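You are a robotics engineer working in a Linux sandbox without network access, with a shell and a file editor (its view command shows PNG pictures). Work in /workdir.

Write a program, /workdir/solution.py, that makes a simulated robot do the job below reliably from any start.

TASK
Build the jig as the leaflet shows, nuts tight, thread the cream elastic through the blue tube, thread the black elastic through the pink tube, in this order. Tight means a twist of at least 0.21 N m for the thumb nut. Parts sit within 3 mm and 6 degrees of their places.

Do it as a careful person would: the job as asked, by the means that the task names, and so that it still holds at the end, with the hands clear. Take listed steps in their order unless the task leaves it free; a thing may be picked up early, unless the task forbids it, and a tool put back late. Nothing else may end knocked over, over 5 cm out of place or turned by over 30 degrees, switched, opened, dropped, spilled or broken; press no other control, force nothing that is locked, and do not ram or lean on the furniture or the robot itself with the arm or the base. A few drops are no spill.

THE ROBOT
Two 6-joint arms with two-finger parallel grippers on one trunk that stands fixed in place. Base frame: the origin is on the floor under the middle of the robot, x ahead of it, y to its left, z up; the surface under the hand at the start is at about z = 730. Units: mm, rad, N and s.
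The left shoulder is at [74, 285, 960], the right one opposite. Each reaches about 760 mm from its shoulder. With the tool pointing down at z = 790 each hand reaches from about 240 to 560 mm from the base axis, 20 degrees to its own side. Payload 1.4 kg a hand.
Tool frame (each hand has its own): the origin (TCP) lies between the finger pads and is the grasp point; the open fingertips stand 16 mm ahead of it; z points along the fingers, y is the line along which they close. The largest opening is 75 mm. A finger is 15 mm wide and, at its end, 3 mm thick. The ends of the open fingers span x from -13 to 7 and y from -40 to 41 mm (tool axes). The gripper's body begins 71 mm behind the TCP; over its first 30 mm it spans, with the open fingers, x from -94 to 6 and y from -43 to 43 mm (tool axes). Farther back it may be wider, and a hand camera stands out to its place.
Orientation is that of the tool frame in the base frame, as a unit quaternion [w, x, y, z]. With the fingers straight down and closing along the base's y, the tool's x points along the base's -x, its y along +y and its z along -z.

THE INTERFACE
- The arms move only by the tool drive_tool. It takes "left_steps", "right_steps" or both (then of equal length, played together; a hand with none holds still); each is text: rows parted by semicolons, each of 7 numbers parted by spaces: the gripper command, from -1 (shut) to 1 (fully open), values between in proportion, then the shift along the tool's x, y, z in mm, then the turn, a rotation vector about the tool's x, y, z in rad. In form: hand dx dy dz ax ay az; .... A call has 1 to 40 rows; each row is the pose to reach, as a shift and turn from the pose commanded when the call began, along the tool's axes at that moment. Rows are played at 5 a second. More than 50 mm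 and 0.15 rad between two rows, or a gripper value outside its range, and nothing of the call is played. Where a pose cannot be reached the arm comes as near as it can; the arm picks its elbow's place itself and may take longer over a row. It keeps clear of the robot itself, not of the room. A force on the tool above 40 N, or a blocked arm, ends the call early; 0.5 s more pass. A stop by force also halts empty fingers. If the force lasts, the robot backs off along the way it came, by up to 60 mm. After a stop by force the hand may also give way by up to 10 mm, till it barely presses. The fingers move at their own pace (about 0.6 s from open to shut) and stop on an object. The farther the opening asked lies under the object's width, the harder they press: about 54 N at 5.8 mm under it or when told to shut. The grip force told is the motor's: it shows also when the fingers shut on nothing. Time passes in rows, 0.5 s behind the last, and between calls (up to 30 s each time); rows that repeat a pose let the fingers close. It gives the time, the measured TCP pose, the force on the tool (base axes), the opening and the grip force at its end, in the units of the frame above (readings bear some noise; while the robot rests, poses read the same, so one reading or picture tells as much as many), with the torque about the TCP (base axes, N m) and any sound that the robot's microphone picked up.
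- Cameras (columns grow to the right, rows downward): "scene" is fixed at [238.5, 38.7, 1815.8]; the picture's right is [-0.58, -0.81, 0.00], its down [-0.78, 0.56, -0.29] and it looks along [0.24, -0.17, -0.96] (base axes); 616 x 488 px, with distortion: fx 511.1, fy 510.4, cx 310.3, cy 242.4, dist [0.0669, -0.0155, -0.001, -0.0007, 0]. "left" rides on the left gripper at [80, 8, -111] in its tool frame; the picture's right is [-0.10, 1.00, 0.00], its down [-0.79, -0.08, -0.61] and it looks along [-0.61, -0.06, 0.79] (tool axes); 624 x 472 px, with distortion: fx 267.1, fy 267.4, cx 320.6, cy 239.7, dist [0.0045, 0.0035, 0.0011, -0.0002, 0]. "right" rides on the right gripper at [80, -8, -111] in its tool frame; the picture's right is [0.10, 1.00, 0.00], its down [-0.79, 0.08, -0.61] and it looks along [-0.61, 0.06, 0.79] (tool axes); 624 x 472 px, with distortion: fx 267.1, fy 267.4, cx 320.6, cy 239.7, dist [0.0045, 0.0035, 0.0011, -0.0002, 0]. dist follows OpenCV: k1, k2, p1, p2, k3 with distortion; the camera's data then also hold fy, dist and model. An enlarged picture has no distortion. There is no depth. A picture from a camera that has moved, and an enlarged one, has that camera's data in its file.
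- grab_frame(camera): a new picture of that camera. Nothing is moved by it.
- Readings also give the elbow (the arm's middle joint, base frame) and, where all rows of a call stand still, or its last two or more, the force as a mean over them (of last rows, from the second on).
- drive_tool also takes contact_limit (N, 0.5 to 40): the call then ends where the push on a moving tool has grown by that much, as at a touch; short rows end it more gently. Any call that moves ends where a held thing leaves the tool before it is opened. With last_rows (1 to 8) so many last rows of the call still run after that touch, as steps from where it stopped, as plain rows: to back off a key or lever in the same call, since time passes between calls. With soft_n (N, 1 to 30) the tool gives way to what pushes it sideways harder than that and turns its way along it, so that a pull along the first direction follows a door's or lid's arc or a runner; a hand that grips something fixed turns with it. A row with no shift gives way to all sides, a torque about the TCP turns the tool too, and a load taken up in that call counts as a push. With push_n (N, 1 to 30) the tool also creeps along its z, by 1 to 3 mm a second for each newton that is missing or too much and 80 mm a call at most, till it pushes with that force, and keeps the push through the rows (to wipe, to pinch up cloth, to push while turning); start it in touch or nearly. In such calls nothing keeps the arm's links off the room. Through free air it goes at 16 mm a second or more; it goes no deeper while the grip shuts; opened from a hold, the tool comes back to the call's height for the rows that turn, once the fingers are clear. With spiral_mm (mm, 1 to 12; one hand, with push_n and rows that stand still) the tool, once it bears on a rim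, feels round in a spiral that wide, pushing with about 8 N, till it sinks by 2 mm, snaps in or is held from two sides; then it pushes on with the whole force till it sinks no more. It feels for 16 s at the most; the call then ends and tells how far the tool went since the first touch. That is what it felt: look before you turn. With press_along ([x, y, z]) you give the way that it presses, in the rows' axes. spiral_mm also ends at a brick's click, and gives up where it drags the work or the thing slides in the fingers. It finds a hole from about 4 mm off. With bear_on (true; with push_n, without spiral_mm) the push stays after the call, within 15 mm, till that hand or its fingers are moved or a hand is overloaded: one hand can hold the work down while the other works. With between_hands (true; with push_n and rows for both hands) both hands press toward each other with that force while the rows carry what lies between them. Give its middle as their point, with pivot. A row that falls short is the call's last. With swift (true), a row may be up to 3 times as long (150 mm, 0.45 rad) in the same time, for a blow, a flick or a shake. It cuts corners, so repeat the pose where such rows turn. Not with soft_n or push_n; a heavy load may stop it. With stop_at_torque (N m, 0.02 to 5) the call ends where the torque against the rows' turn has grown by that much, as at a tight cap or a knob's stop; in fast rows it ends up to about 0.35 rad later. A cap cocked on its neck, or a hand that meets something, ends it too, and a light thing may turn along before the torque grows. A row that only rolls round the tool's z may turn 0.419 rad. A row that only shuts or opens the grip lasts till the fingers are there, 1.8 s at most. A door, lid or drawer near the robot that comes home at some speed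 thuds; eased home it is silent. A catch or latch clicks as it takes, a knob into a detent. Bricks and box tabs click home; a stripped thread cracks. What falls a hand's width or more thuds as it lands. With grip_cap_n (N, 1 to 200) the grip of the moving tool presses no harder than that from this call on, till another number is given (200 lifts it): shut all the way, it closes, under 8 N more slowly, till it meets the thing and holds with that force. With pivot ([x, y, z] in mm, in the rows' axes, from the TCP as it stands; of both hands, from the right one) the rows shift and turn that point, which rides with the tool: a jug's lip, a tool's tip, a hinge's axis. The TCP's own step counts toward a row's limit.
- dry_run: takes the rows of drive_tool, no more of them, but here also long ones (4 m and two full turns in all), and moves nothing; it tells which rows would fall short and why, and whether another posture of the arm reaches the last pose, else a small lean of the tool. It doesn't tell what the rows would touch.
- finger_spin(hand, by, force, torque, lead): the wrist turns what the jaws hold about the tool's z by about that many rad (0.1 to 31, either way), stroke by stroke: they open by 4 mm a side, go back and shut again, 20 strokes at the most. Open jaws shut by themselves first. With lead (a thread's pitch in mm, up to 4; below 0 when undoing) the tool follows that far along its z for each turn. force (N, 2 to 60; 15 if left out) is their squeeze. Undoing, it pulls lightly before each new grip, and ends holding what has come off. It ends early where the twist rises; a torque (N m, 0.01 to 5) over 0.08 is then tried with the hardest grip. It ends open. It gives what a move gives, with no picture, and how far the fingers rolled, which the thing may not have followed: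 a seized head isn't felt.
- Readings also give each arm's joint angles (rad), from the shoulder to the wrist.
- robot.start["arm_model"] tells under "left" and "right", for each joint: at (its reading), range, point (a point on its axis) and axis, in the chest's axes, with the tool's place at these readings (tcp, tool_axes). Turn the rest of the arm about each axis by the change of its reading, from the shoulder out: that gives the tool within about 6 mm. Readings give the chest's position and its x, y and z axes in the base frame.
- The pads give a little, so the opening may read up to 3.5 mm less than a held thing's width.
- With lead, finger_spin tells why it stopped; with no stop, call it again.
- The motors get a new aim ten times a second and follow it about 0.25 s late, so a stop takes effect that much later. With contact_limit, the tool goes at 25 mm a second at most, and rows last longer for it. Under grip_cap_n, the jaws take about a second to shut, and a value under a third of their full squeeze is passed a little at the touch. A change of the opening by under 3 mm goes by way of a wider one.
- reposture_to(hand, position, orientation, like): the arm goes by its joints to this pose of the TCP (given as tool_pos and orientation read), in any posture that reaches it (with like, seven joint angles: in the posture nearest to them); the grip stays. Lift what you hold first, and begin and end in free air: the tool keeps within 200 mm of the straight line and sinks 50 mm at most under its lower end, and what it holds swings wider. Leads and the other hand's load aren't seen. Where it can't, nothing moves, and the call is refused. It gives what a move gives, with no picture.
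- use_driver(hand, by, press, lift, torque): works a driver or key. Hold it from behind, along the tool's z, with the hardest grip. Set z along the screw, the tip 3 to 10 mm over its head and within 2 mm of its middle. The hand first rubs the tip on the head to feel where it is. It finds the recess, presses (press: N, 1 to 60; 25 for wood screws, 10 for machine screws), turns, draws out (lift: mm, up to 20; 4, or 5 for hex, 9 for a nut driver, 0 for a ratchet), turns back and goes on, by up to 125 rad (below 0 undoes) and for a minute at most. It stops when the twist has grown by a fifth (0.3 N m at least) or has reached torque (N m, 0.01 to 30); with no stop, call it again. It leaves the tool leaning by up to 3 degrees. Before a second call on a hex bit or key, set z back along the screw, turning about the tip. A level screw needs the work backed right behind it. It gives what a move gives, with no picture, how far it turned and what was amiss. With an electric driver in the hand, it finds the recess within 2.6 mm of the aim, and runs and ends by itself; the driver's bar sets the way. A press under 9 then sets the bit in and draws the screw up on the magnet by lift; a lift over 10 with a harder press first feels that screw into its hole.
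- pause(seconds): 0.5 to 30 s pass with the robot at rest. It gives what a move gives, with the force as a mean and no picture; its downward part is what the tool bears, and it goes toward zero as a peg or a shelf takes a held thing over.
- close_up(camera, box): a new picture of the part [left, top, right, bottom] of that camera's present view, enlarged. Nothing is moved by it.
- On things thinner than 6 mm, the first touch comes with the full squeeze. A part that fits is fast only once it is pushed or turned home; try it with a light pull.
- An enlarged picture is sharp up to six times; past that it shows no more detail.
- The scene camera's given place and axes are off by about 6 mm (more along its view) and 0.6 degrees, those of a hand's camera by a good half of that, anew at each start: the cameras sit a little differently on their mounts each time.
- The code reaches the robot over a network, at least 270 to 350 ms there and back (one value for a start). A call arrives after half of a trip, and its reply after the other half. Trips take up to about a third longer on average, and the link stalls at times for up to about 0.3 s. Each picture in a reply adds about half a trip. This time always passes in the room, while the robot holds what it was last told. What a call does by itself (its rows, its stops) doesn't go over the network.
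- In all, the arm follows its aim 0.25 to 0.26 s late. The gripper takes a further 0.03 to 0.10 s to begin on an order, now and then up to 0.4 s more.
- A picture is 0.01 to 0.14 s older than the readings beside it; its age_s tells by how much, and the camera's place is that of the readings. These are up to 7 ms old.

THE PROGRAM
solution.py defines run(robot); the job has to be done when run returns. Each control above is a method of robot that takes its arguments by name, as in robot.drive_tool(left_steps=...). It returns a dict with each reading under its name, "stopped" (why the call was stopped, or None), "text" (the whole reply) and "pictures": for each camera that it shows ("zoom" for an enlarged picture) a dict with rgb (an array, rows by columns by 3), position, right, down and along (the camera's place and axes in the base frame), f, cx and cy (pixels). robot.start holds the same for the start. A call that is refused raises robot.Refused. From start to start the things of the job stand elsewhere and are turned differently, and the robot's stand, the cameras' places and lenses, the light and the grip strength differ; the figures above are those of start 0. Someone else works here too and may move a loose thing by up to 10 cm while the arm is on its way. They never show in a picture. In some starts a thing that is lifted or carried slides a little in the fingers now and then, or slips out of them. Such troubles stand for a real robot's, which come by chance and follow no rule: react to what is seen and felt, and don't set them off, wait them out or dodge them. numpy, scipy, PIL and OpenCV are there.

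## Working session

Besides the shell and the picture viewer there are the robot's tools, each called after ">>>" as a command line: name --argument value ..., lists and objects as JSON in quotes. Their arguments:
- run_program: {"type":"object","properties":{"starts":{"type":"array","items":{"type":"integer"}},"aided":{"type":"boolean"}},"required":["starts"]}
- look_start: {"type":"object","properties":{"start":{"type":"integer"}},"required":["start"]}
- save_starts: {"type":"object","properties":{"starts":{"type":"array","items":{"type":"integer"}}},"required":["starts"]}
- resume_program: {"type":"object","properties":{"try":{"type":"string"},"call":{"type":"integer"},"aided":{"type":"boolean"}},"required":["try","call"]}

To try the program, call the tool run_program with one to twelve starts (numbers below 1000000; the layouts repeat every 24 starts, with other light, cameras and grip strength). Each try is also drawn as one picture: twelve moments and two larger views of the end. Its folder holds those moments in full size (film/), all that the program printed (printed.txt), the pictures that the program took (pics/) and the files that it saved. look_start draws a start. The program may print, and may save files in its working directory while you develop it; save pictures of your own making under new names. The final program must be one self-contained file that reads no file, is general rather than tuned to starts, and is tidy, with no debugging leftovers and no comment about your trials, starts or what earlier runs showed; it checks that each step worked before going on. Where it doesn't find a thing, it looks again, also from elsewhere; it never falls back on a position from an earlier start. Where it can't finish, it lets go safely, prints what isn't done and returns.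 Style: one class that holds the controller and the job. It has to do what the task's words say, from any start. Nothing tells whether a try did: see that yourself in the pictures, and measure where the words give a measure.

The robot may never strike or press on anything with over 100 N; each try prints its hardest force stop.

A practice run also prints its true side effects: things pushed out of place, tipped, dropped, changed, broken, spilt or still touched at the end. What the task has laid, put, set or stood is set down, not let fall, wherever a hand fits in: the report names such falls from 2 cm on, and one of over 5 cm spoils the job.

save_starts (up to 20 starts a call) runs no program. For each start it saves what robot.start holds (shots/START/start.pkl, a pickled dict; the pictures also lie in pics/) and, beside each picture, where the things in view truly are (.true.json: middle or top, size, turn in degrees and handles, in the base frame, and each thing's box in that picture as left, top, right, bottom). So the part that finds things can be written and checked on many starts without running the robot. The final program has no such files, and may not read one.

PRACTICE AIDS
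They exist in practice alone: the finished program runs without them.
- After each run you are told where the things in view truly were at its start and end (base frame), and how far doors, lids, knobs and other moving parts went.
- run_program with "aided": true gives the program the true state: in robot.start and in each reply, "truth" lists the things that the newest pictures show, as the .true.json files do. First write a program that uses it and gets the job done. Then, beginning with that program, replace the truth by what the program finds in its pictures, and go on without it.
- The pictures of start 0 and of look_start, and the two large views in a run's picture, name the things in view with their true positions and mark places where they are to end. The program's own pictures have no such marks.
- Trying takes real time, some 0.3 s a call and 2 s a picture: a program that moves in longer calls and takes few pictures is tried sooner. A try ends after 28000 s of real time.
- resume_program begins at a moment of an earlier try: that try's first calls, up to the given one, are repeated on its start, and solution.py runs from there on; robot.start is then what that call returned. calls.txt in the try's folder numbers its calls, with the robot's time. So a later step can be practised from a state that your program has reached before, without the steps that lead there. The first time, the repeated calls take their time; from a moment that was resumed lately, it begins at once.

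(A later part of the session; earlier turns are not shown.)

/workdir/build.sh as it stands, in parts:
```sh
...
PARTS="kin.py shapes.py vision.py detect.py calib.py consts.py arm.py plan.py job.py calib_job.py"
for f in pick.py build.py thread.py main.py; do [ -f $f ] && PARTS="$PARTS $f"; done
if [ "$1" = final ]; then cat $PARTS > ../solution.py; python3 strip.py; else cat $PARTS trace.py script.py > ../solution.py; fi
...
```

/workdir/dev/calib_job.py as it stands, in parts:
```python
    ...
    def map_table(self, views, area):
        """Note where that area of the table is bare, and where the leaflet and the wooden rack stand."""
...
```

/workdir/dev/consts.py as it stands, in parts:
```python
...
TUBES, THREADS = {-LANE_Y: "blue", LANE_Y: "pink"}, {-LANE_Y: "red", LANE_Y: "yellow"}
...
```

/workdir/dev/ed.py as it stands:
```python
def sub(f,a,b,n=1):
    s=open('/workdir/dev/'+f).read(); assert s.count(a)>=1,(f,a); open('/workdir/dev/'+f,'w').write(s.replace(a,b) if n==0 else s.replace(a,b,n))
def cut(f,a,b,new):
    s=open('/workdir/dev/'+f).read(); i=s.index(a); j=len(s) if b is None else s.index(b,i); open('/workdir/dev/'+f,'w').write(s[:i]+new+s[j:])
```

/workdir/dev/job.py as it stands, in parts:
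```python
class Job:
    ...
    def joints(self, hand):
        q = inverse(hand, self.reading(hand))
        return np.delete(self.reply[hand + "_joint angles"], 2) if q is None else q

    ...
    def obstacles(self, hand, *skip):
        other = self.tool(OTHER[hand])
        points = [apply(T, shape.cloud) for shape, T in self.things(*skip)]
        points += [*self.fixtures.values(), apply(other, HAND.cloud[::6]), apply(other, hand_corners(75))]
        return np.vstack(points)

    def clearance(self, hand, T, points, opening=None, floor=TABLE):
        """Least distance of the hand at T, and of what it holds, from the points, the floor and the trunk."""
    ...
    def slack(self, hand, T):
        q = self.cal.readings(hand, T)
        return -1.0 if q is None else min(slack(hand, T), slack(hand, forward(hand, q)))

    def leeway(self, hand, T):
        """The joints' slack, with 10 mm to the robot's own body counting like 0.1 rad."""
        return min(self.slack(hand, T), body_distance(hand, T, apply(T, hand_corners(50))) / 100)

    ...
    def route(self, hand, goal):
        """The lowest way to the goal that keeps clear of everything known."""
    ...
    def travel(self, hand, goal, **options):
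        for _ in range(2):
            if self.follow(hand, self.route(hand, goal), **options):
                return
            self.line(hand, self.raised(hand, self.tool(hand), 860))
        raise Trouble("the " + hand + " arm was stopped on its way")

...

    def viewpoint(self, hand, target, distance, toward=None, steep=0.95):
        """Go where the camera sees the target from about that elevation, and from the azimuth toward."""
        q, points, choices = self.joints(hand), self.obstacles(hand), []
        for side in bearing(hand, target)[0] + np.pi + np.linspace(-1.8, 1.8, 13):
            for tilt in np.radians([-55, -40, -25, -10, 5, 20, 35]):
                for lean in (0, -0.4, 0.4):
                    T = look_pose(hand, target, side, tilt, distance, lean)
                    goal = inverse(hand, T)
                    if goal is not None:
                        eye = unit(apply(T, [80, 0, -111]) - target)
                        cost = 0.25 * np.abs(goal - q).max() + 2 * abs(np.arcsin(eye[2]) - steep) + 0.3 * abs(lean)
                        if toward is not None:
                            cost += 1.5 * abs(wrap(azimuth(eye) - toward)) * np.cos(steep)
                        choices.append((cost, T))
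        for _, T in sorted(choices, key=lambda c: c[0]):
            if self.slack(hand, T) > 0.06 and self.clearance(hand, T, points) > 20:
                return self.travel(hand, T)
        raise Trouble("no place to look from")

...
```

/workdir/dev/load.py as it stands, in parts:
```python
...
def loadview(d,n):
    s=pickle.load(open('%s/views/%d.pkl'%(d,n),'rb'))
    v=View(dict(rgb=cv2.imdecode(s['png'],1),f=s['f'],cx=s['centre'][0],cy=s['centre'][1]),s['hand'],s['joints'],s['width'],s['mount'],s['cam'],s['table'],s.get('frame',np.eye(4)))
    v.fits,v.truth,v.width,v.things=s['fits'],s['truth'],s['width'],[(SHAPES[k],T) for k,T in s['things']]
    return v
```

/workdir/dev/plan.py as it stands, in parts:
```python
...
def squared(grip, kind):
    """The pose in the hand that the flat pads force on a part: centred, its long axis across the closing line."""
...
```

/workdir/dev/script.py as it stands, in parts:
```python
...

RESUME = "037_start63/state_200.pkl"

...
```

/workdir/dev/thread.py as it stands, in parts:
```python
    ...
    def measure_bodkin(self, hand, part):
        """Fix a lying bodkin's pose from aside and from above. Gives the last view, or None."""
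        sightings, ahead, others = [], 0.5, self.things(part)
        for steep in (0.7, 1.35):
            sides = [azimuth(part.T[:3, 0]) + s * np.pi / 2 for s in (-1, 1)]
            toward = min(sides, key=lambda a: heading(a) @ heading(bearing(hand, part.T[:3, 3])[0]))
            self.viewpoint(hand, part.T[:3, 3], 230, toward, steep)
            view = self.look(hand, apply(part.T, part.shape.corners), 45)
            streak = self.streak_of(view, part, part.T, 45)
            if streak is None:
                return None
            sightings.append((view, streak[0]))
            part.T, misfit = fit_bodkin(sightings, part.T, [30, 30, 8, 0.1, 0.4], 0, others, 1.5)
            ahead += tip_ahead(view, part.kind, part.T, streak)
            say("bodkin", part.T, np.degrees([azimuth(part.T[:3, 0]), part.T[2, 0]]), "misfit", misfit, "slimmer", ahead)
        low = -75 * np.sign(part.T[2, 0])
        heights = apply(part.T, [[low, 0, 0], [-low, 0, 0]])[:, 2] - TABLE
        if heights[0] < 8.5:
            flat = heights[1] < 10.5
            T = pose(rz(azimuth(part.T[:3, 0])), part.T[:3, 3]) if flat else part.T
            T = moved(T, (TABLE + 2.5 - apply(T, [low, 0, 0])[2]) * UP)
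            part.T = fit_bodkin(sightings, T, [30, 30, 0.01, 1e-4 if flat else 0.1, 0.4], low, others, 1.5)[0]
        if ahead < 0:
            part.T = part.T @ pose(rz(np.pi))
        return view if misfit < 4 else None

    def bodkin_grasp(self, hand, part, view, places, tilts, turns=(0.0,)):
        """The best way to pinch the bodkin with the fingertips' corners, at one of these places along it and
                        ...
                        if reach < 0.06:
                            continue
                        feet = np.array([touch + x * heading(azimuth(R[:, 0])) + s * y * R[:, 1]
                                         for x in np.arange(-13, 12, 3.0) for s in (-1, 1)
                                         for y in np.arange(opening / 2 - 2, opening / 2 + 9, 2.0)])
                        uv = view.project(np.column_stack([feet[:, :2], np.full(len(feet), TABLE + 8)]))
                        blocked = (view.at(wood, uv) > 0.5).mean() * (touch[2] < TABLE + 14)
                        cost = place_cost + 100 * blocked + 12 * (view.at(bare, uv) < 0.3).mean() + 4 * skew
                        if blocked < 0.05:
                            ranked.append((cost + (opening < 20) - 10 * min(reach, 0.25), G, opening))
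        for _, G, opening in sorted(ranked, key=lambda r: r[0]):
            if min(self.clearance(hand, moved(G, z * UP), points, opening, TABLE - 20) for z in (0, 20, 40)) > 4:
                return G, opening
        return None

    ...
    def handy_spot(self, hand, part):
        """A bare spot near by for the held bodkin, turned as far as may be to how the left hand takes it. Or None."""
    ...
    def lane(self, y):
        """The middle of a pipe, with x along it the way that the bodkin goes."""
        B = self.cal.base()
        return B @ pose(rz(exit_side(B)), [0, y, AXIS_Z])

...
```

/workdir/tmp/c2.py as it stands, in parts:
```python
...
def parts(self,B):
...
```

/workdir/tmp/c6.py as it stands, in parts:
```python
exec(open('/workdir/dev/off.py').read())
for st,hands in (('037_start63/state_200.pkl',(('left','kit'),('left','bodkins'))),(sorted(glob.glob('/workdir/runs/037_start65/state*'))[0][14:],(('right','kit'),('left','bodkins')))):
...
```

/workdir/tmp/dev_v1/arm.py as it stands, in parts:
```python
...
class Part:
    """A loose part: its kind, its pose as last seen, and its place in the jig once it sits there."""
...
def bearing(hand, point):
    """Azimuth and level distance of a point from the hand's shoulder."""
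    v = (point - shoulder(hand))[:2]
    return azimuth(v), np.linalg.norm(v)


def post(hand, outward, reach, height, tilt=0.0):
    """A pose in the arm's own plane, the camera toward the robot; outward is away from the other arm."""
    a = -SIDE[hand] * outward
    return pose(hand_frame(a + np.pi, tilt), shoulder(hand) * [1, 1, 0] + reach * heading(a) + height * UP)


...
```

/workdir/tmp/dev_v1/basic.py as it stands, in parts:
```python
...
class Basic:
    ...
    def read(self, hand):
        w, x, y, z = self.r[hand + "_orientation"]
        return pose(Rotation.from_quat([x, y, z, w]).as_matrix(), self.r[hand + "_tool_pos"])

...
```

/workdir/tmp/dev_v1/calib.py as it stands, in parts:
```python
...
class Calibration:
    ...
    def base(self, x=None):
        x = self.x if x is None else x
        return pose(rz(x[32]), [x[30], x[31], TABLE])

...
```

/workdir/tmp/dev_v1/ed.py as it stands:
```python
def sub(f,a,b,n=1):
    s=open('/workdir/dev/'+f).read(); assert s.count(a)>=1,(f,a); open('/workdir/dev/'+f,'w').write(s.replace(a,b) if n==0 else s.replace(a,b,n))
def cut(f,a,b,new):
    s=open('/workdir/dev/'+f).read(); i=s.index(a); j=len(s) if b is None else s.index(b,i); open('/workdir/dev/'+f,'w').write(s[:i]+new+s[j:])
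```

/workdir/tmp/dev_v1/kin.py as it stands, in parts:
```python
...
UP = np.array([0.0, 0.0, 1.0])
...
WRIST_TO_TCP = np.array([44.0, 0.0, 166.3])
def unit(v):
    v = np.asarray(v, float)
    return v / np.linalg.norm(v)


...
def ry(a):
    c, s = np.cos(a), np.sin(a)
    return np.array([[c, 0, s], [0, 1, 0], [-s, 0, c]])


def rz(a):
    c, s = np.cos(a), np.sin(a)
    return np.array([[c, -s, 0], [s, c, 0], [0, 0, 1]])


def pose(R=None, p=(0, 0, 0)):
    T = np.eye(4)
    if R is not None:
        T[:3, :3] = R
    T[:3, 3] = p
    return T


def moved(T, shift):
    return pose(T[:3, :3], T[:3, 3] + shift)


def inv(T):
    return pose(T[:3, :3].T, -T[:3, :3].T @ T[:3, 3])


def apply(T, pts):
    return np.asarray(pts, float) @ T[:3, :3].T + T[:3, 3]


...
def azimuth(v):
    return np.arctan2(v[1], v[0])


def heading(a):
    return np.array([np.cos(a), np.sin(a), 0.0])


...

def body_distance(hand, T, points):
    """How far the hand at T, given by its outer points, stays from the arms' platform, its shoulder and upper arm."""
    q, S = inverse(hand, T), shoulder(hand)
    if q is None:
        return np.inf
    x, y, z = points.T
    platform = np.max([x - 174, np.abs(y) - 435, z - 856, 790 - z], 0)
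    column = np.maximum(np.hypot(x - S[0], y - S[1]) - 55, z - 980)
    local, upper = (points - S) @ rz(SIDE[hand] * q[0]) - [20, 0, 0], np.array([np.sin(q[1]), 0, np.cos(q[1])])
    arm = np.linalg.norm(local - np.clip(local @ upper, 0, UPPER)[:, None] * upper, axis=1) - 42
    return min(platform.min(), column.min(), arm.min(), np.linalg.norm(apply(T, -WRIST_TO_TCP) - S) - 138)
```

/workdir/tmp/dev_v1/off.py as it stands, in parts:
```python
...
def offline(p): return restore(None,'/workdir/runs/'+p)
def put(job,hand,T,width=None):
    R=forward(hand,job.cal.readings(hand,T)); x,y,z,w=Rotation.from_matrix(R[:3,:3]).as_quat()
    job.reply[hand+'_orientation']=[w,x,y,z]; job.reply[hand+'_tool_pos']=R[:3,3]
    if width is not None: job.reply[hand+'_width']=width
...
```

```bash
cd /workdir; ls runs/038_start63 runs/038_start63/film | head -40; cat dev/show.py; python3 - <<'E'
import json,glob
for f in sorted(glob.glob('/workdir/shots/15/**/*.true.json',recursive=True)):
    d=json.load(open(f)); print(f)
    print(json.dumps(d)[:3000]); break
E
```

```text
runs/038_start63:
calls.pkl
calls.txt
film
film.png
log.txt
pics
printed.txt
solution.py
views

runs/038_start63/film:
00_0s.png
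01_25s.png
02_88s.png
03_116s.png
04_156s.png
05_197s.png
06_263s.png
07_342s.png
08_424s.png
09_530s.png
10_696s.png
11_848s.png
"""show.py run n1 n2 ... [-s scale] [-c cols] [-r raw]: overlay the last fit of each kind on the saved views -> tmp/m.png"""
import sys
exec(open('/workdir/dev/load.py').read())
if __name__=='__main__':
    a=sys.argv[1:]; opt={'-s':0.8,'-c':3,'-r':0}
    for k in opt:
        if k in a: i=a.index(k); opt[k]=float(a[i+1]); del a[i:i+2]
    ims=[]; d=None
    for x in a:
        if not x.lstrip('-').isdigit(): d=rundir(x); continue
        n=int(x)
        if n<0: n+=len(glob.glob(d+'/views/*.pkl'))
        v=loadview(d,n); last={}
        for k,T,s in v.fits: last[k]=(T,s)
        im=v.rgb[...,::-1].copy() if opt['-r'] else overlay(v,[(SHAPES[k],v.cam@T) for k,(T,s) in last.items()])
        cv2.putText(im,'%s v%d '%(d.split('/')[-1],n)+' '.join('%s %.2f'%(k,s) for k,(T,s) in last.items()),(4,462),0,0.55,(255,255,255),2); ims.append(im)
    mont(ims,min(int(opt['-c']),len(ims)),'/workdir/tmp/m.png',opt['-s'])
/workdir/shots/15/pics/000_left.true.json
{"time_s": 0.0, "things": [{"name": "jig base", "centre": [493.0, 392.0, 782.0], "size": [130.0, 160.0, 104.0], "yaw": -24.0, "tilt": 0, "foot_top_z": [730.0, 834.0], "box": [255, 187, 364, 298]}, {"name": "bunched blue tube", "centre": [521.0, 223.0, 754.0], "size": [45.0, 45.0, 48.0], "yaw": -97.0, "tilt": 0, "foot_top_z": [730.0, 778.0], "box": [182, 244, 216, 276]}, {"name": "guide pipe", "centre": [679.0, 132.0, 774.0], "size": [25.0, 25.0, 88.0], "yaw": -159.0, "tilt": 0, "foot_top_z": [730.0, 818.0]}, {"name": "clamp bar", "centre": [771.0, 339.0, 736.0], "size": [16.0, 125.0, 12.0], "yaw": -151.0, "tilt": 0, "foot_top_z": [730.0, 742.0], "box": [267, 319, 315, 343]}, {"name": "bunched pink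 tube", "centre": [435.0, 153.0, 754.0], "size": [45.0, 45.0, 48.0], "yaw": -162.0, "tilt": 0, "foot_top_z": [730.0, 778.0], "box": [105, 202, 154, 243]}, {"name": "guide pipe", "centre": [513.0, -20.0, 774.0], "size": [25.0, 25.0, 88.0], "yaw": 16.0, "tilt": 0, "foot_top_z": [730.0, 818.0], "box": [6, 252, 70, 305]}, {"name": "clamp bar", "centre": [590.0, 137.0, 736.0], "size": [16.0, 125.0, 12.0], "yaw": -52.0, "tilt": 0, "foot_top_z": [730.0, 742.0], "box": [134, 263, 180, 291]}, {"name": "thumb nut", "centre": [352.0, 325.0, 738.0], "size": [30.0, 30.0, 16.0], "yaw": -25.0, "tilt": 0, "foot_top_z": [730.0, 746.0], "box": [224, 143, 250, 169]}, {"name": "thumb nut", "centre": [658.0, -15.0, 738.0], "size": [30.0, 30.0, 16.0], "yaw": -92.0, "tilt": 0, "foot_top_z": [730.0, 746.0], "box": [100, 306, 119, 319]}, {"name": "cream elastic", "centre": [100.0, 535.0, 732.0], "corners": [[143.0, 511.0, 731.0], [83.0, 580.0, 732.0], [65.0, 568.0, 731.0], [130.0, 477.0, 732.0]], "top_z": 732.0}, {"name": "blue tube", "top": [521.0, 223.0, 754.0], "size": [21.0, 21.0], "yaw": -97.0}, {"name": "black elastic", "centre": [176.0, 556.0, 732.0], "corners": [[181.0, 526.0, 732.0], [206.0, 582.0, 731.0], [165.0, 573.0, 732.0], [154.0, 538.0, 731.0]], "top_z": 735.0}, {"name": "pink tube", "top": [435.0, 153.0, 754.0], "size": [21.0, 21.0], "yaw": -162.0}, {"name": "kettle switch", "centre": [308.0, -503.0, 898.0], "handles": [[303.0, -501.0, 902.0]], "moves": "turns", "axis": [-0.26, -0.97, 0.0], "pivot": [346.0, -513.0, 898.0], "now": 0.0, "shut_open": [0.0, 14.0]}, {"name": "kettle", "centre": [394.0, -554.0, 974.0], "size": [219.0, 156.0, 196.0], "yaw": -135.0, "tilt": 0, "foot_top_z": [876.0, 1072.0], "handles": [[327.0, -620.0, 989.0]]}, {"name": "kettle base", "centre": [416.0,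 -532.0, 871.0], "size": [179.0, 179.0, 23.0], "yaw": -135.0, "tilt": 0, "foot_top_z": [860.0, 883.0]}]}
```

```bash
cd /workdir; python3 dev/show.py r038_start63 8 9 11 12 -r 2 -s 1 ; cat dev/pick.py | sed -n 1,460p
```

```text
    # ------------------------------------------------------------ taking and setting down

    def grasps(self, part, T, to_fit):
        """Ways to take the part at T, as tool pose, opening and cost: to fit it, or just to move it."""
        kind, middle, found = part.kind, T[:3, 3], []
        upright, top = abs(T[2, 2]) > 0.7, part.points(T)[:, 2].max()
        around = np.arange(24) * np.pi / 12

        def add(side, tilt, touch, opening, cost=0.0, pad=(0, 0, 10)):
            R = hand_frame(side, np.radians(tilt))
            G = pose(R, touch - R @ pad)
            lift = max(TABLE + 2.5 - apply(G, hand_corners(opening))[:, 2].min(), 0)
            if to_fit or apply(G, [7, 0, 16])[2] + lift < top - 5:
                found.append((moved(G, lift * UP), opening, cost + abs(tilt) / 15 * (not to_fit)))

        if kind == "bar":
            axis = azimuth(T[:3, 0])
            for side in (axis, axis + np.pi):
                if to_fit:
                    add(side, 0, middle, 42)
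                    continue
                for tilt in (0, -20, -40, -55):
                    for skew in (0, -0.4, 0.4, -0.8, 0.8):
                        for along in (0, 30, 50):
                            add(side + skew, tilt, middle + along * heading(side), 42 + 41 * abs(skew),
                                8 * abs(skew) + along / 15)
        elif kind == "nut":
            for side in around:
                for tilt in (0, -20, -40, -50, -55) if not to_fit else (0,) if T[2, 2] > 0 else (-50,):
                    add(side, tilt, middle, 54)
        elif not upright:
            for side in azimuth(T[:3, 2]) + np.array([0, np.pi]):
                for tilt in (0, -15) if to_fit else (0, -20, -40):
                    if kind == "pipe" and to_fit:
                        add(side, -tilt, middle - 29 * heading(side) - 4 * UP, 48, pad=(7, 0, 16))
                    else:
                        add(side, tilt, middle - 5 * UP, 48 if kind == "pipe" else 68, pad=(0, 0, 14))
                        for skew in () if to_fit else (-0.4, 0.4):
                            add(side + skew, tilt, middle - 5 * UP, 75, 4, pad=(0, 0, 14))
        else:
            for side in around:
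                if not to_fit:
                    for tilt in (0, -20, -40, -55, -63, -72):
                        add(side, tilt, middle + (26 if kind == "pipe" else 6) * UP, 55 if kind == "pipe" else 72)
                elif kind == "pipe":
                    for tilt in (-65, -72, -58):
                        add(side, tilt, middle + 29 * UP - 4 * heading(side), 55, abs(tilt + 65) / 5, (7, 0, 16))
                else:
                    add(side, -55, middle + 10 * heading(side), 72, pad=(0, 0, 0))
        return found

    def best_grasp(self, hand, grasps, points, rise=55.0):
        """The grasp with the most room and reach: its room, tool pose and opening, or None."""
        q, ranked, best = self.joints(hand), [], (-np.inf, None)
        for G, opening, cost in grasps:
            reach = min(self.slack(hand, G), self.slack(hand, moved(G, rise * UP)) + 0.02)
            if reach > 0.07:
                ranked.append((25 * min(reach, 0.3) - cost - np.abs(inverse(hand, G) - q).max(), G, opening))
        for merit, G, opening in sorted(ranked, key=lambda r: -r[0]):
            if merit + 14 < best[0]:
                break
            room = min(self.clearance(hand, moved(G, z * UP), points, opening, TABLE - 20) for z in (0, rise / 2, rise))
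            merit += min(room, 14) - 30 * (room < 4)
            if merit > best[0]:
                best = merit, (room, G, opening)
        return best[1]

    def sight(self, hand, part, low=False):
        """Look at the part where it is expected and correct its pose. False where it isn't there."""
        view, others = self.look(hand, apply(part.T, part.shape.corners), 28), self.things(part)
        spread = spread_for(part.kind, part.T, 2.5, 2.0) if low else spread_for(part.kind, part.T, 6.0, 1.0)
        T = best_shift(view, part.shape, part.T, 14, others, keep_height=not low)[1]
        fits = [refine([view], part.shape, start, spread, 4, others) for start in (part.T, T)]
        fit = refine([view], part.shape, max(fits, key=lambda f: f.score).T, spread, 2, others)
        if part.kind == "nut" and not low:
            over = best_shift(view, part.shape, fit.T @ pose(rx(np.pi)), 14, others, keep_height=True)[1]
            for reach in (4, 2):
                other = refine([view], part.shape, over, spread, reach, others)
                over = other.T
            say("nut", fit.score, "turned over", other.score)
            # A nut that lies hub up shows nearly all the edges of one that lies hub down, but not the reverse.
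            if other.score + 0.13 * np.sign(part.T[2, 2]) > fit.score:
                fit, part.T = other, part.T @ pose(rx(np.pi))
        colour = colour_match(view, part.kind, fit.T, others)[0]
        if fit.score > 0.5 and colour > 0.2 or low and fit.score > 0.33 and colour > 0.65:
            part.T = level(fit.T, part.T)
            return True
        return False

    def search(self, hand, part):
        """Find a part that isn't where it was: first nearby, then all over the table."""
        for distance, steep in ((300, 1.1), (380, 0.9)):
            self.viewpoint(hand, np.r_[part.T[:2, 3], TABLE + 10], distance, steep=steep)
            fits = find_loose(self.look(hand), part.kind, self.things(part))
            fits = [f for f in fits if f.score > 0.55 and self.stranger(part.kind, f.T, 30, part)]
            if fits and gap(fits[0].T, part.T)[0] < 220:
                part.T = fits[0].T
                return
            if self.sight(hand, part):
                return
        self.recount()
        raise Trouble("the " + NAMES[part.kind] + " wasn't where it had been")

    def pick(self, hand, part, to_fit):
        """Take the part up. False where no grasp serves."""
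        if self.held[hand]:
            self.put_down(hand)
        seen = False
        for _ in range(5):
            choice = self.best_grasp(hand, self.grasps(part, part.T, to_fit), self.obstacles(hand, part))
            if choice is None or choice[0] < 4:
                return False
            _, G, self.opening[hand] = choice
            before, low = part.T, G[2, 2] > -0.85
            if low and not seen:
                self.viewpoint(hand, part.T[:3, 3], 210, azimuth(apply(G, [80, 0, -111]) - G[:3, 3]), 0.85)
                seen = self.sight(hand, part)
                if not seen:
                    self.search(hand, part)
                continue
            self.travel(hand, moved(G, (40 if low else 55) * UP), hold=3)
            if not self.sight(hand, part, low):
                seen = False
                self.search(hand, part)
                continue
            G = part.T @ inv(before) @ G
            if gap(before, part.T)[0] > 12 or gap(before, part.T)[1] > 0.2 or self.slack(hand, G) < 0.03:
                continue
            if self.close_on(hand, part, G):
                return True
            seen = False
        raise Trouble("the " + NAMES[part.kind] + " couldn't be taken up")

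    def close_on(self, hand, part, G, away=30 * UP):
        """Come down on the grasp, shut the fingers and move off by away. False where they hold nothing."""
        self.follow(hand, [moved(G, z * UP) for z in (36, 22, 10, 0)], hold=3)
        if gap(self.tool(hand), G)[0] < 7 and part.kind not in BODKINS:
            self.settle(hand, G, 1.5, tries=2)
        if gap(self.tool(hand), G)[0] < 7:
            high = self.tool(hand)[2, 3] - G[2, 3]
            if part.kind in BODKINS and high > -1.5:
                self.nod(hand, high + 2.5)
            tool, opening = self.tool(hand), self.opening[hand]
            width = self.fingers(hand, 0)
            if 0.75 < width / GRIPPED[part.kind] < 1.9:
                if part.kind == "bar" and part.upright != (width > 13):
                    part.T = moved(part.T, (-2 if width > 13 else 2) * UP) @ pose(rx(np.pi / 2))
                part.T = facing(part.T, G, part.kind)
                self.held[hand], self.in_hand[hand] = part, squared(inv(tool) @ part.T, part.kind)
                self.line(hand, moved(G, away))
                self.check_hold(hand)
                return True
            self.fingers(hand, opening)
        self.line(hand, moved(G, 55 * UP))
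        return False

    def let_go(self, hand, opening, back):
        """Open the fingers and draw the hand back by that shift."""
        part, T = self.held[hand], self.tool(hand)
        self.fingers(hand, opening)
        if part:
            part.T, self.held[hand] = T @ self.in_hand[hand], None
        self.line(hand, moved(T, back), hold=0)

    def free_spot(self, hand, part, rest, also=()):
        """A pose on the table for the held part, resting as in rest, handy and out of the base's way.
        also holds further tool poses, in the part's axes, that have to be feasible there. Or None."""
        cells = apply(self.frame, GRID[::3, ::3][GRID[::3, ::3, 1] < 0])
        reach = np.linalg.norm(cells[:, :2] - shoulder(hand)[:2], axis=1)
        cells = cells[(reach > 250) & (reach < 460) & (self.room_at(cells) > 40)]
        site, points = self.cal.base() if self.site is None else self.site, self.obstacles(hand, part)
        way = np.array([B[:2, 3] for B in straight(self.cal.base(), site)])
        local = np.abs(apply(inv(site), cells))
        merit = np.minimum(self.spare(cells, part), 110) + 0.5 * np.minimum(self.room_at(cells), 80)
        merit -= 0.08 * np.linalg.norm(cells - rest[:3, 3], axis=1)
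        merit -= 3 * np.maximum(np.linalg.norm(cells[:, :2] - shoulder(hand)[:2], axis=1) - 425, 0)
        merit -= 2 * np.maximum(165 - cKDTree(way).query(cells[:, :2])[0], 0)
        merit -= 40 * (part.kind in ("pipe", "blue", "pink")) * (local[:, :2] < [260, 120]).all(1)
        camera = azimuth((rest @ inv(self.in_hand[hand]))[:3, 0])
        for cell in cells[np.argsort(-merit)[:200:2]]:
            for turn in (0, 0.5, -0.5, 1.0, -1.0, 1.5, -1.5):
                T = pose(rz(bearing(hand, cell)[0] + np.pi + turn - camera) @ rest[:3, :3], [*cell[:2], rest[2, 3]])
                poses, cloud = [T @ G for G in (inv(self.in_hand[hand]), *also)], part.points(T)[::5]
                if (min(self.leeway(hand, moved(G, z * UP)) for G in poses for z in (0, 50)) > 0.08
                        and self.spare(cloud, part).min() > 25 and self.room_at(cloud).min() > 15
                        and not in_the_way(cloud, straight(self.cal.base(), site))
                        and min(self.clearance(hand, G, points, 75, TABLE - 40) for G in poses) > 10):
                    return T
        return None

    def touch_down(self, hand, rest, short=0.0):
        if rest is None:
            raise Trouble("no free place for the " + NAMES[self.held[hand].kind])
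        G = moved(rest @ inv(self.in_hand[hand]), short * UP)
        self.travel(hand, moved(G, 30 * UP))
        self.check_hold(hand)
        self.follow(hand, [moved(G, z * UP) for z in (16, 6, 1, -2.5)], touching=True, hold=3)

    def put_down(self, hand):
        """Set the held part down the way up that it was taken: on a free place, else back where it was."""
        part = self.held[hand]
        rest = self.handy_spot(hand, part) if part.kind in BODKINS else self.free_spot(hand, part, part.T)
        rest = part.T if rest is None else rest
        self.touch_down(hand, rest)
        self.let_go(hand, self.width(hand) + (18 if part.kind in BODKINS else 24), 60 * UP)
        part.T = pose(rest[:3, :3], [*part.T[:2, 3], rest[2, 3]])

    def tip_over(self, hand):
        """Set the held bar down leaning so far that it settles on its next face."""
        part = self.held[hand]
        rest = self.free_spot(hand, part, pose(part.T[:3, :3] @ rx(0.9), [*part.T[:2, 3], TABLE + 12]))
        self.touch_down(hand, rest)
        self.let_go(hand, self.width(hand) + 6, -28 * heading(azimuth(self.tool(hand)[:3, 2])) + 2 * UP)
        self.line(hand, moved(self.tool(hand), 40 * UP))

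    def flip(self, hand):
        """Turn the held nut over: stand it on its rim, tilt the open fingers back, and take it the other half."""
        part = self.held[hand]
        G = part.T @ inv(self.in_hand[hand])

        def tilted(degrees, middle, offset=(0, 0, 10)):
            R = hand_frame(azimuth(G[:3, 0]), np.radians(degrees))
            return pose(R, middle - R @ offset)

        middle = np.r_[part.T[:2, 3], TABLE + 15.5]
        on_rim = tilted(32, middle, self.in_hand[hand][:3, 3]) @ self.in_hand[hand]
        back = [inv(on_rim) @ tilted(degrees, middle) for degrees in range(32, -51, -8)]
        rest = self.free_spot(hand, part, on_rim, back[::5])
        self.touch_down(hand, rest, 2.0)
        self.fingers(hand, 38)
        self.follow(hand, [rest @ T for T in back], hold=3)
        self.fingers(hand, 0)
        self.check_hold(hand)
        self.follow(hand, [moved(rest @ T, 14 * UP) for T in back[::-1]]
                    + [moved(rest @ back[0], z * UP) for z in (6, 0, -4)], touching=True, hold=3)
        self.let_go(hand, 50, 60 * UP)

    def rake(self, hand, part):
        """Draw a part that can't be gripped toward the arm with the shut fingers' tips. False where there is no way."""
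        cloud, points, ranked = part.points(), self.obstacles(hand, part), []
        along = heading(long_axis(cloud))
        half = np.ptp(cloud @ along) / 2
        inward = bearing(hand, part.T[:3, 3])[0] + np.pi
        for offset in (0, -0.45 * half, 0.45 * half, -0.85 * half, 0.85 * half) if half > 30 else (0,):
            spot = part.T[:3, 3] + offset * along
            for turn in (0, -0.5, 0.5, -1.0, 1.0):
                pull = heading(inward + turn)
                strip = cloud[np.abs((cloud - spot) @ np.cross(UP, pull)) < 5]
                behind, top = ((spot - strip) @ pull).max(), cloud[:, 2].max()
                spare = min(self.spare((cloud[::9, None] + np.outer([30, 70], pull)).reshape(-1, 3), part).min(), 20)
                for back, height, cost in ((behind + 13, TABLE + 4, 0), (behind + 5, TABLE + 4, 6), (0, top - 1, 25)):
                    for tilt in np.radians([0, -25, -45, -52, -57]):
                        R = hand_frame(inward, tilt)
                        G = pose(R, np.r_[(spot - back * pull)[:2], height] - R @ [7, 0, 16])
                        if min(self.slack(hand, G), self.slack(hand, moved(G, 35 * UP))) > 0.015:
                            ranked.append((cost + 4 * abs(turn) + abs(offset) / 10 - spare, G, pull, 3 if back else 22))
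        for _, G, pull, press in sorted(ranked, key=lambda r: r[0]):
            shifts = 35 * UP, 0, 40 * pull, 80 * pull
            if min(self.clearance(hand, moved(G, s), points, 0, TABLE - 3) for s in shifts) > 4:
                self.opening[hand] = 0.0
                self.travel(hand, moved(G, 35 * UP))
                self.follow(hand, [moved(G, z * UP) for z in (20, 8, -press)]
                            + [moved(G, s * pull - press * UP) for s in range(8, 81, 8)], touching=True)
                self.line(hand, moved(G, 74 * pull + 45 * UP), hold=0)
                part.T = moved(part.T, 60 * pull)
                return True
        return False

    def shift(self, part):
        """Move a part to a free place. Where it is hemmed in a neighbour goes first; from afar it is drawn nearer."""
        hand = self.builder
        if self.pick(hand, part, False):
            return self.put_down(hand)
        others = [p for p in self.parts if p.seat is None and p is not part]
        alone = self.best_grasp(hand, self.grasps(part, part.T, False), self.obstacles(hand, part, *others))
        if alone is None or alone[0] < 4:
            if self.rake(hand, part):
                return self.search(hand, part)
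            alone = 0, pose(hand_frame(bearing(hand, part.T[:3, 3])[0] + np.pi, -0.9), part.T[:3, 3]), 40
        for other in sorted(others, key=lambda p: hand_distance(apply(inv(alone[1]), p.points()), alone[2]).min())[:2]:
            if self.pick(hand, other, False):
                return self.put_down(hand)
        raise Trouble("the " + NAMES[part.kind] + " can't be reached")

    def take(self, kind):
        """Take up a loose part of that kind so that it can be fitted."""
        hand = self.builder
        for _ in range(7):
            loose = [p for p in self.of_kind(kind) if p.seat is None]
            if not loose:
                self.recount()
                continue
            loose.sort(key=lambda p: bearing(hand, p.T[:3, 3])[1])
            part = next((p for p in loose if self.pick(hand, p, True)), None)
            if part is None:
                self.shift(loose[0])
                continue
            if kind == "nut" and part.T[2, 2] < 0:
                self.flip(hand)
            elif kind == "bar" and not part.upright:
                self.tip_over(hand)
            else:
                return part
            self.search(hand, part)
        raise Trouble("no " + NAMES[kind] + " could be taken up")

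    def make_room(self, poses, opening):
        """Move the loose parts away that the building hand would meet in these poses."""
        for part in [p for p in self.parts if p.seat is None]:
            if min(hand_distance(apply(inv(T), part.points()), opening).min() for T in poses) < 10:
                self.shift(part)

    # ------------------------------------------------------------ moving the base within reach

    def reach_at(self, B):
        """Least joint slack over the poses that the job needs with the base at B."""
        hand, d = self.builder, heading(exit_side(B))
        least = min(self.leeway(hand, B @ T) for y in TUBES for T in pipe_poses(y))
        for s in (-1, 1):
            if least > 0:
                lane = s * LANE_Y * np.array([0, 1, 0])
                turning = [pose(hand_frame(robot_side(B) + a), [s * STUD_X, 0, 135]) for a in (-1, 0, 1)]
                feeding = [pose(hand_frame(azimuth(-d), -0.6), lane - x * d + 75 * UP) for x in (50, 205)]
                drawing = [pose(hand_frame(azimuth(-d), -0.1), lane + x * d + 62 * UP) for x in (62, self.pull)]
                laying = max(min(self.leeway(hand, B @ T) for T in tube_poses(s * LANE_Y, a)) for a in (0, np.pi))
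                least = min(least, laying, *(self.slack(hand, B @ T) for T in turning),
                            *(self.leeway("left", B @ T) for T in feeding),
                            *(self.leeway(hand, B @ T) for T in drawing))
        return least

    def on_table(self, B, margin):
        """Whether the base at B, and the strip where the bodkins come out, lie on bare table."""
        strip = [x * heading(exit_side(B)) + [0, y, 0] for x in (100, 200, max(self.pull + 30, 245)) for y in TUBES]
        return self.room_at(apply(B, np.vstack([FOOTPRINT, strip]))).min() >= margin

    def choose_site(self):
        """Where the base is to stand, or None, and the parts that are in its way there."""
        now, loose = self.cal.base(), [(p, p.points()[::7]) for p in self.parts if p.seat is None]
        sites = [self.frame @ pose(rz(yaw), [x, y, TABLE]) for x in range(355, 520, 15) for y in range(-260, -100, 15)
                 for turn in np.radians(np.arange(56, 135, 8)) for yaw in (turn, turn - np.pi)]
        best, tight = (np.inf, None, []), min(self.room_at(apply(now, FOOTPRINT)).min(), 10)
        for effort, B in sorted(((0.1 * gap(now, B)[0] + 25 * gap(now, B)[1], B) for B in sites), key=lambda s: s[0]):
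            if effort > best[0]:
                break
            if not self.on_table(B, 15) or sum(in_the_way(c, [B]) for _, c in loose) * 50 + effort > best[0]:
                continue
            way, reach = drag_path(now, B), self.reach_at(B)
            if reach > self.margin and all(self.room_at(apply(T, FOOTPRINT)).min() >= tight for T in way):
                blocking = [p for p, cloud in loose if in_the_way(cloud, way)]
                cost = effort + 50 * len(blocking) + 200 * max(0.3 - reach, 0) + 15 * (not self.on_table(B, 35))
                cost += sum(25 for p, c in loose if p.kind == "pipe" and p not in blocking
                            and (np.abs(apply(inv(B), p.T[:3, 3])[:2]) < [200, 110]).all())
                best = min(best, (cost, B, blocking), key=lambda b: b[0])
        return best[1:]

    def ask_less(self):
        """Be content with a site where a bodkin takes two pulls, and after that with less slack in the joints."""
        self.pull, self.margin = SHORT_PULL, max(self.margin - 0.03 * (self.pull == SHORT_PULL), 0.09)

    def well_placed(self):
        return self.reach_at(self.cal.base()) > self.margin - 0.05 and self.on_table(self.cal.base(), 5)

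    def look_at_base(self, hand):
        """Measure the base again; where it isn't found, look for it all over the table."""
        for distance, margin, doubt in ((290, 30, 1.0), (380, 120, 3.0 if self.calibrated[hand] else 1.0)):
            self.viewpoint(hand, self.cal.base()[:3, 3] + 35 * UP, distance)
            view = self.look(hand, apply(self.cal.base(), SHAPES["base"].corners), margin)
            base = self.base_in(view, doubt)
            if base is not None:
                return view, base
        self.overview()
        raise Trouble("the base wasn't where it had been")

    def drag(self, site):
        """Slide the base toward the site, by a rail or, where that is out of reach, by a stud."""
        hand, now = self.builder, self.cal.base()
        points, best = self.obstacles(hand, "base"), (0.0, None)
        holds = [(side, 46.5, 38.0) for side in (-np.pi / 2, np.pi / 2)]
        holds += [(side, 61.0, 30.0) for side in np.arange(12) * np.pi / 6]
        for side, depth, opening in holds:
            way = drag_path(now, site if depth < 50 else pose(now[:3, :3], now[:3, 3] * 0.4 + site[:3, 3] * 0.6))
            for x in (-STUD_X, STUD_X):
                for tilt in (-25, -10, -40):
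                    R = hand_frame(side, np.radians(tilt))
                    grip = pose(R, [x, 0, 0] - R @ [0, 0, 10] * [1, 1, 0])
                    grip[2, 3] = depth - apply(grip, hand_corners(opening))[:, 2].min()
                    if min(self.slack(hand, moved(now @ grip, z * UP)) for z in (0, 65)) < 0.07:
                        continue
                    n, least = 0, 0.3
                    for B in way:
                        least_here = self.slack(hand, moved(B @ grip, 20 * UP))
                        if least_here < 0.07 or self.clearance(hand, B @ grip, points, opening) < 6:
                            break
                        n, least = n + 1, min(least, least_here)
                    merit = n / len(way) * (1.0 if depth < 50 else 0.35) + 0.2 * least * (n > 0)
                    if merit > best[0]:
                        best = merit, (grip, opening, way[:n])
        if best[1] is None:
            raise Trouble("the base can't be reached")
        grip, self.opening[hand], way = best[1]
        self.travel(hand, moved(now @ grip, 65 * UP), hold=3)
        base = self.base_in(self.look(hand, apply(now, SHAPES["base"].corners)), 0.3)
        if base is None or gap(base, now)[0] > 15:
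            return
        G = base @ grip
        self.follow(hand, [moved(G, z * UP) for z in (48, 30, 14, 0)], hold=3)
        if gap(self.tool(hand), G)[0] < 7 and self.fingers(hand, 0) > 4:
            self.slide_base(hand, base, way)
        self.let_go(hand, best[1][1], 70 * UP)

    def slide_base(self, hand, base, way):
        """Lead the gripped base along the way. The arm is soft, so it leans on till the base is there."""
        grip = inv(base) @ self.tool(hand)

        def got():
            tool = self.tool(hand)
            R = rz(azimuth(tool[:3, 1]) - azimuth(grip[:3, 1]))
            return pose(R, np.r_[(apply(tool, [0, 0, 10]) - R @ apply(grip, [0, 0, 10]))[:2], TABLE])

        self.follow(hand, [moved(B @ grip, 20 * UP) for B in [base] + way], touching=True, step=18, hold=3)
        for _ in range(6):
            far, turn = gap(got(), way[-1])
            goal = self.cal.readings(hand, way[-1] @ inv(got()) @ self.tool(hand))
            say("slid", got(), far, turn, np.array(self.reply[hand + "_contact_force"]))
            if goal is None or far < 6 and turn < 0.05 or self.width(hand) < 4:
                break
            if not self.play(hand, [self.aim[hand] + (goal - self.joints(hand)) * min(0.8, 14 / far)], step=6, hold=3):
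                break
        self.line(hand, self.tool(hand), touching=True)
        self.cal.set_base(got())

    def set_base_right(self):
        """Bring the base to where both arms can work on it."""
        for _ in range(12):
            if not self.front_known:
                self.read_front()
            if self.well_placed():
                self.site = None
                if self.front_known:
                    return
                raise Trouble("the base's FRONT label wasn't made out")
            self.site, blocking = self.choose_site()
            if self.site is None:
                self.ask_less()
            elif blocking:
                self.shift(blocking[0])
            else:
                self.drag(self.site)
                self.look_at_base(self.builder)
                if gap(self.cal.base(), self.site)[0] < 20 and not self.well_placed():
                    self.ask_less()
        raise Trouble("the base couldn't be brought within reach")
```

View /workdir/tmp/m.png

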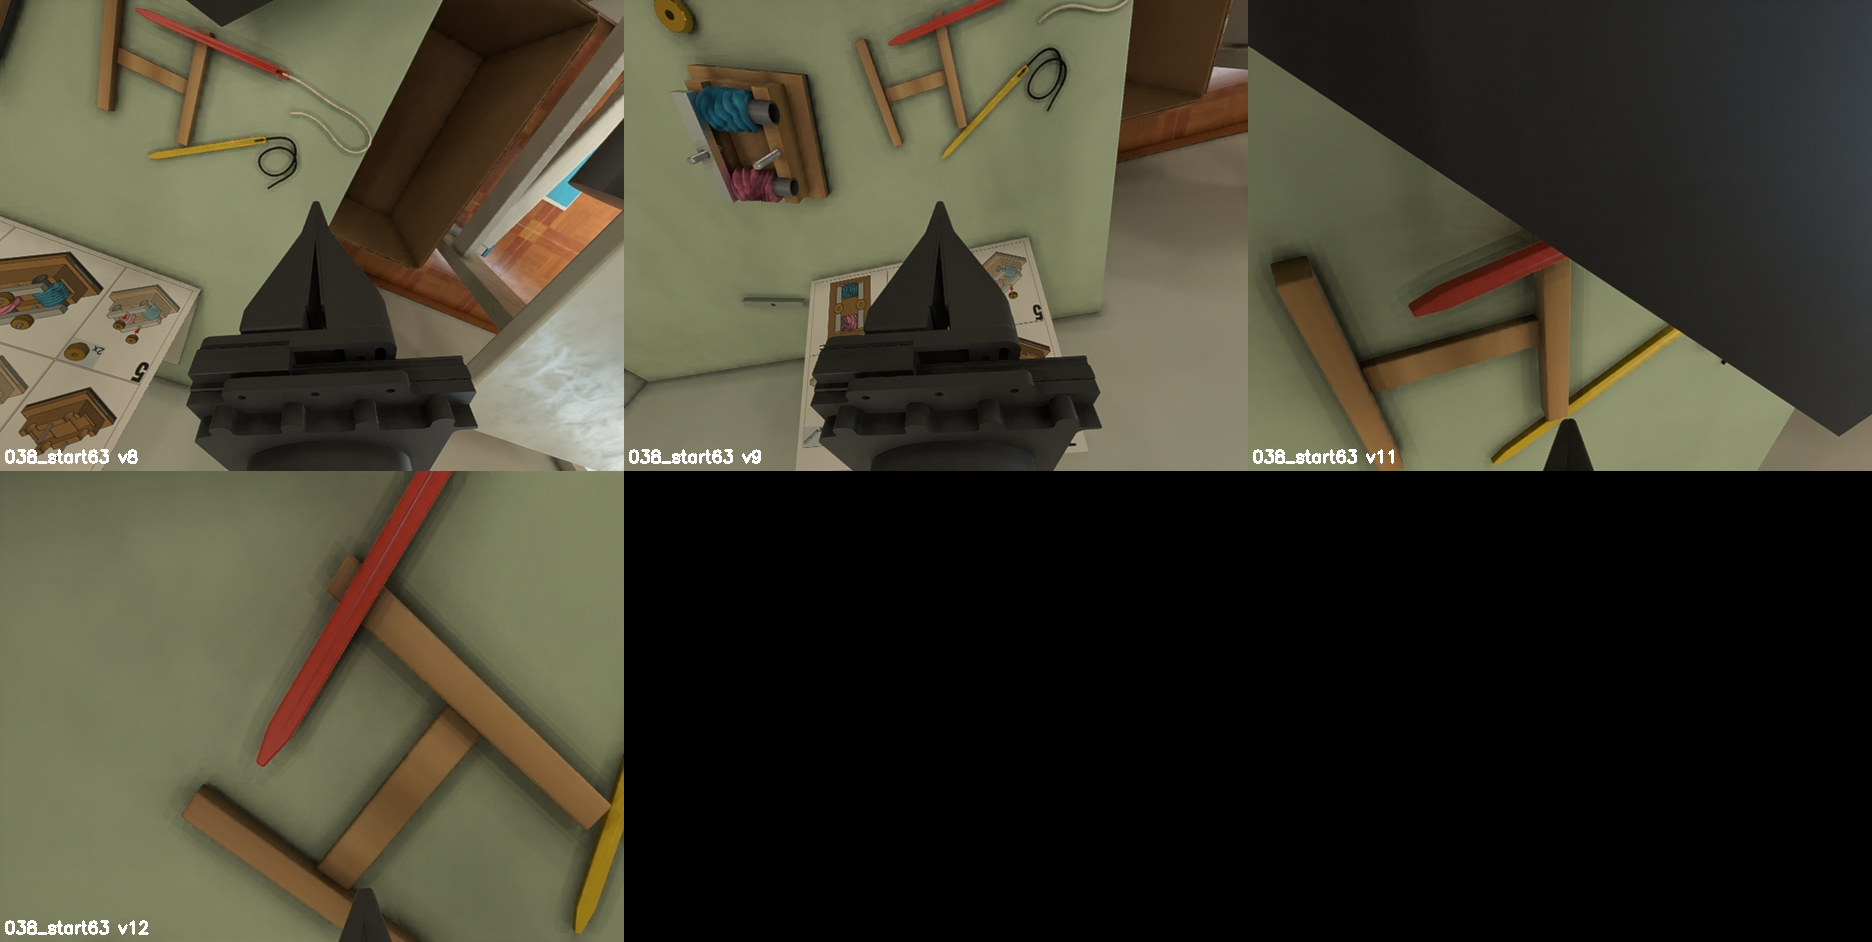

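```bash
cd /workdir/dev; python3 - <<'E'
from ed import *
sub('kin.py','''def body_distance(hand, T, points):''','''def platform_distance(points):
    """About how far the points lie outside the platform that bears the arms."""
    x, y, z = np.moveaxis(points, -1, 0)
    return np.max([x - 174, np.abs(y) - 435, z - 856, 790 - z], 0).min()


def body_distance(hand, T, points):''')
sub('kin.py','''    platform = np.max([x - 174, np.abs(y) - 435, z - 856, 790 - z], 0)
''','')
sub('kin.py','''return min(platform.min(), column.min(), arm.min(), np.linalg.norm(apply(T, -WRIST_TO_TCP) - S) - 138)''',
 '''return min(platform_distance(points), column.min(), arm.min(), np.linalg.norm(apply(T, -WRIST_TO_TCP) - S) - 138)''')
sub('job.py','''    def viewpoint(self, hand, target, distance, toward=None, steep=0.95):
        """Go where the camera sees the target from about that elevation, and from the azimuth toward."""
        q, points, choices = self.joints(hand), self.obstacles(hand), []
''','''    def viewpoint(self, hand, shown, distance, toward=None, steep=0.95):
        """Go where the camera sees that point, or these, from about that elevation and from the azimuth toward."""
        q, points, choices = self.joints(hand), self.obstacles(hand), []
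        target = np.reshape(shown, (-1, 3)).mean(0)
''')
sub('job.py','''            if self.slack(hand, T) > 0.06 and self.clearance(hand, T, points) > 20:
                return self.travel(hand, T)''','''            in_sight = platform_distance(np.linspace(apply(T, [80, 0, -111]), shown, 30)) > 12
            if in_sight and self.slack(hand, T) > 0.06 and self.clearance(hand, T, points) > 20:
                return self.travel(hand, T)''')
sub('thread.py','''self.viewpoint(hand, part.T[:3, 3], 230, toward, steep)''','''self.viewpoint(hand, apply(part.T, [[-75, 0, 0], [75, 0, 0]]), 230, toward, steep)''')
E
cat > /workdir/tmp/c4.py <<'E'
exec(open('/workdir/dev/off.py').read())
job=offline('037_start63/state_200.pkl'); hand='left'
job.calibrated['right']=True
put(job,'right',post('right',0.45-azimuth(job.frame[:3,0]),260,990))
d='/workdir/runs/038_start63'
views=[loadview(d,n) for n in (8,9,10)]
for v in views: v.frame=job.frame
T=pose(rz(np.radians(-42))@ry(-0.14),[186,428,743])
part=Part('red',T); job.parts.append(part); job.map_table(views,'bodkins')
def trav(h,T,**k):
    r=job.route(h,T); eye=apply(T,[80,0,-111]); e=unit(eye-part.T[:3,3])
    print('travel',T[:3,3].round(),'eye',eye.round(),'az %.0f el %.0f'%(np.degrees(azimuth(e)),np.degrees(np.arcsin(e[2]))),len(r),round(job.slack(h,T),2)); put(job,h,T,0)
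job.travel=trav
for steep in (0.7,1.35):
    sides = [azimuth(part.T[:3, 0]) + s * np.pi / 2 for s in (-1, 1)]
    toward = min(sides, key=lambda a: heading(a) @ heading(bearing(hand, part.T[:3, 3])[0]))
    job.viewpoint(hand, apply(part.T, [[-75, 0, 0], [75, 0, 0]]), 230, toward, steep)
view=views[0]
for tilt in (-0.68,-0.62,-0.74,-0.8):
    print(tilt,job.bodkin_grasp(hand, part, view, [(-63, 0), (-66, 1), (-60, 1)], [tilt], (0, -0.15, 0.15)))
turns = [a + b for a in (0, np.pi) for b in (0, -0.3, 0.3, -0.6, 0.6, -0.9, 0.9)]
g = job.bodkin_grasp(hand, part, view, [(x, abs(x + 20) / 40) for x in range(-65, 56, 15)],[0, -0.3, -0.6, -0.85], turns)
print(g[0].round(2),g[1],job.slack(hand,g[0]),job.leeway(hand,g[0])); print((inv(part.T)@g[0]).round(2))
trav(hand,moved(g[0],42*UP)); put(job,hand,g[0],5)
job.held[hand]=part; job.in_hand[hand]=squared(inv(g[0])@part.T,'red'); put(job,hand,moved(g[0],30*UP),5)
R=job.handy_spot(hand,part); print('spot',None if R is None else (R[:3,3].round(),np.degrees(azimuth(R[:3,0])).round()))
trav(hand,moved(R@inv(job.in_hand[hand]),30*UP))
print(job.cal.base()[:3,3],np.degrees(azimuth(job.cal.base()[:3,0])),[ (job.lane(y)[:3,3].round(),np.degrees(azimuth(job.lane(y)[:3,0])).round()) for y in TUBES])
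E
cd /workdir; python3 tmp/c4.py
```

```text
travel [239. 393. 844.] eye [297. 272. 871.] az -54 el 34 11 0.2
travel [229. 420. 854.] eye [159. 427. 971.] az -178 el 83 19 0.65
-0.68 None
-0.62 None
-0.74 None
-0.8 None
[[  0.74  -0.67   0.1  136.51]
 [ -0.66  -0.74  -0.09 472.56]
 [  0.14   0.    -0.99 744.34]
 [  0.     0.     0.     1.  ]] 26.0 0.4899873626071378 -0.012378243758818144
[[  1.    -0.    -0.   -65.76]
 [ -0.    -1.    -0.    -0.  ]
 [ -0.     0.    -1.    10.62]
 [  0.     0.     0.     1.  ]]
travel [137. 473. 786.] eye [184. 430. 907.] az 138 el 89 30 0.52
spot (array([374., 505., 735.]), np.float64(-40.0))
travel [323. 547. 776.] eye [385. 496. 887.] az 19 el 34 7 0.49
[425.73 277.51 730.  ] -64.55985790528797 [(array([385., 258., 788.]), np.float64(-65.0)), (array([466., 297., 788.]), np.float64(-65.0))]
```

```bash
cd /workdir/dev; python3 - <<'E'
from ed import *
sub('thread.py','''                        if blocked < 0.05:
                            ranked.append((cost + (opening < 20) - 10 * min(reach, 0.25), G, opening))''',
'''                        if blocked < 0.05:
                            ranked.append((cost + (opening < 20) - 10 * min(reach, self.leeway(hand, G), 0.25),
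                                           G, opening))''')
E
cd /workdir; python3 tmp/c4.py; grep -n "def hand_corners" -B2 -A14 dev/shapes.py;  grep -n "def gripper_hulls" -A24 dev/shapes.py
```

```text
travel [239. 393. 844.] eye [297. 272. 871.] az -54 el 34 11 0.2
travel [229. 420. 854.] eye [159. 427. 971.] az -178 el 83 19 0.65
-0.68 None
-0.62 None
-0.74 None
-0.8 None
[[  0.74  -0.67   0.1  136.51]
 [ -0.66  -0.74  -0.09 472.56]
 [  0.14   0.    -0.99 744.34]
 [  0.     0.     0.     1.  ]] 26.0 0.4899873626071378 -0.012378243758818144
[[  1.    -0.    -0.   -65.76]
 [ -0.    -1.    -0.    -0.  ]
 [ -0.     0.    -1.    10.62]
 [  0.     0.     0.     1.  ]]
travel [137. 473. 786.] eye [184. 430. 907.] az 138 el 89 30 0.52
spot (array([374., 505., 735.]), np.float64(-40.0))
travel [323. 547. 776.] eye [385. 496. 887.] az 19 el 34 7 0.49
[425.73 277.51 730.  ] -64.55985790528797 [(array([385., 258., 788.]), np.float64(-65.0)), (array([466., 297., 788.]), np.float64(-65.0))]
198-
199-
200:def hand_corners(opening):
201-    """The gripper's outermost points."""
202-    fingers = [(x, s * (opening / 2 + y), z) for z, back, thick in FINGER
203-               for x in (back, 7) for y in (0, thick) for s in (-1, 1)]
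204-    body = [(x, y, z) for x in (-94, 7) for y in (-45, 45) for z in (-60, -92)]
205-    wrist = [(x, y, z) for x in (-80, -8) for y in (-36, 36) for z in (-135, -205)]
206-    camera = [(87 + x, y, z - 121) for x, z in ((15, 2), (-2, 15), (2, -15), (-15, -2)) for y in (-20, 20)]
207-    return np.array(fingers + body + wrist + camera)
208-
209-
210-def gripper_hulls(opening):
211-    """Convex pieces of the gripper that its own camera sees."""
212-    pieces = [[(x, y, z) for x in (-94, 8) for y in (-45, 45) for z in (-62, -92)],
213-              [(x, y, z) for x in (-74, -10) for y in (-32, 32) for z in (-85, -135)]]
214-    for s in (-1, 1):
210:def gripper_hulls(opening):
211-    """Convex pieces of the gripper that its own camera sees."""
212-    pieces = [[(x, y, z) for x in (-94, 8) for y in (-45, 45) for z in (-62, -92)],
213-              [(x, y, z) for x in (-74, -10) for y in (-32, 32) for z in (-85, -135)]]
214-    for s in (-1, 1):
215-        for pair in zip(FINGER, FINGER[1:]):
216-            pieces.append([(x, s * (opening / 2 + y), z) for z, back, thick in pair
217-                           for x in (back, 7) for y in (0, thick)])
218-    return [np.array(p, float) for p in pieces]
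```

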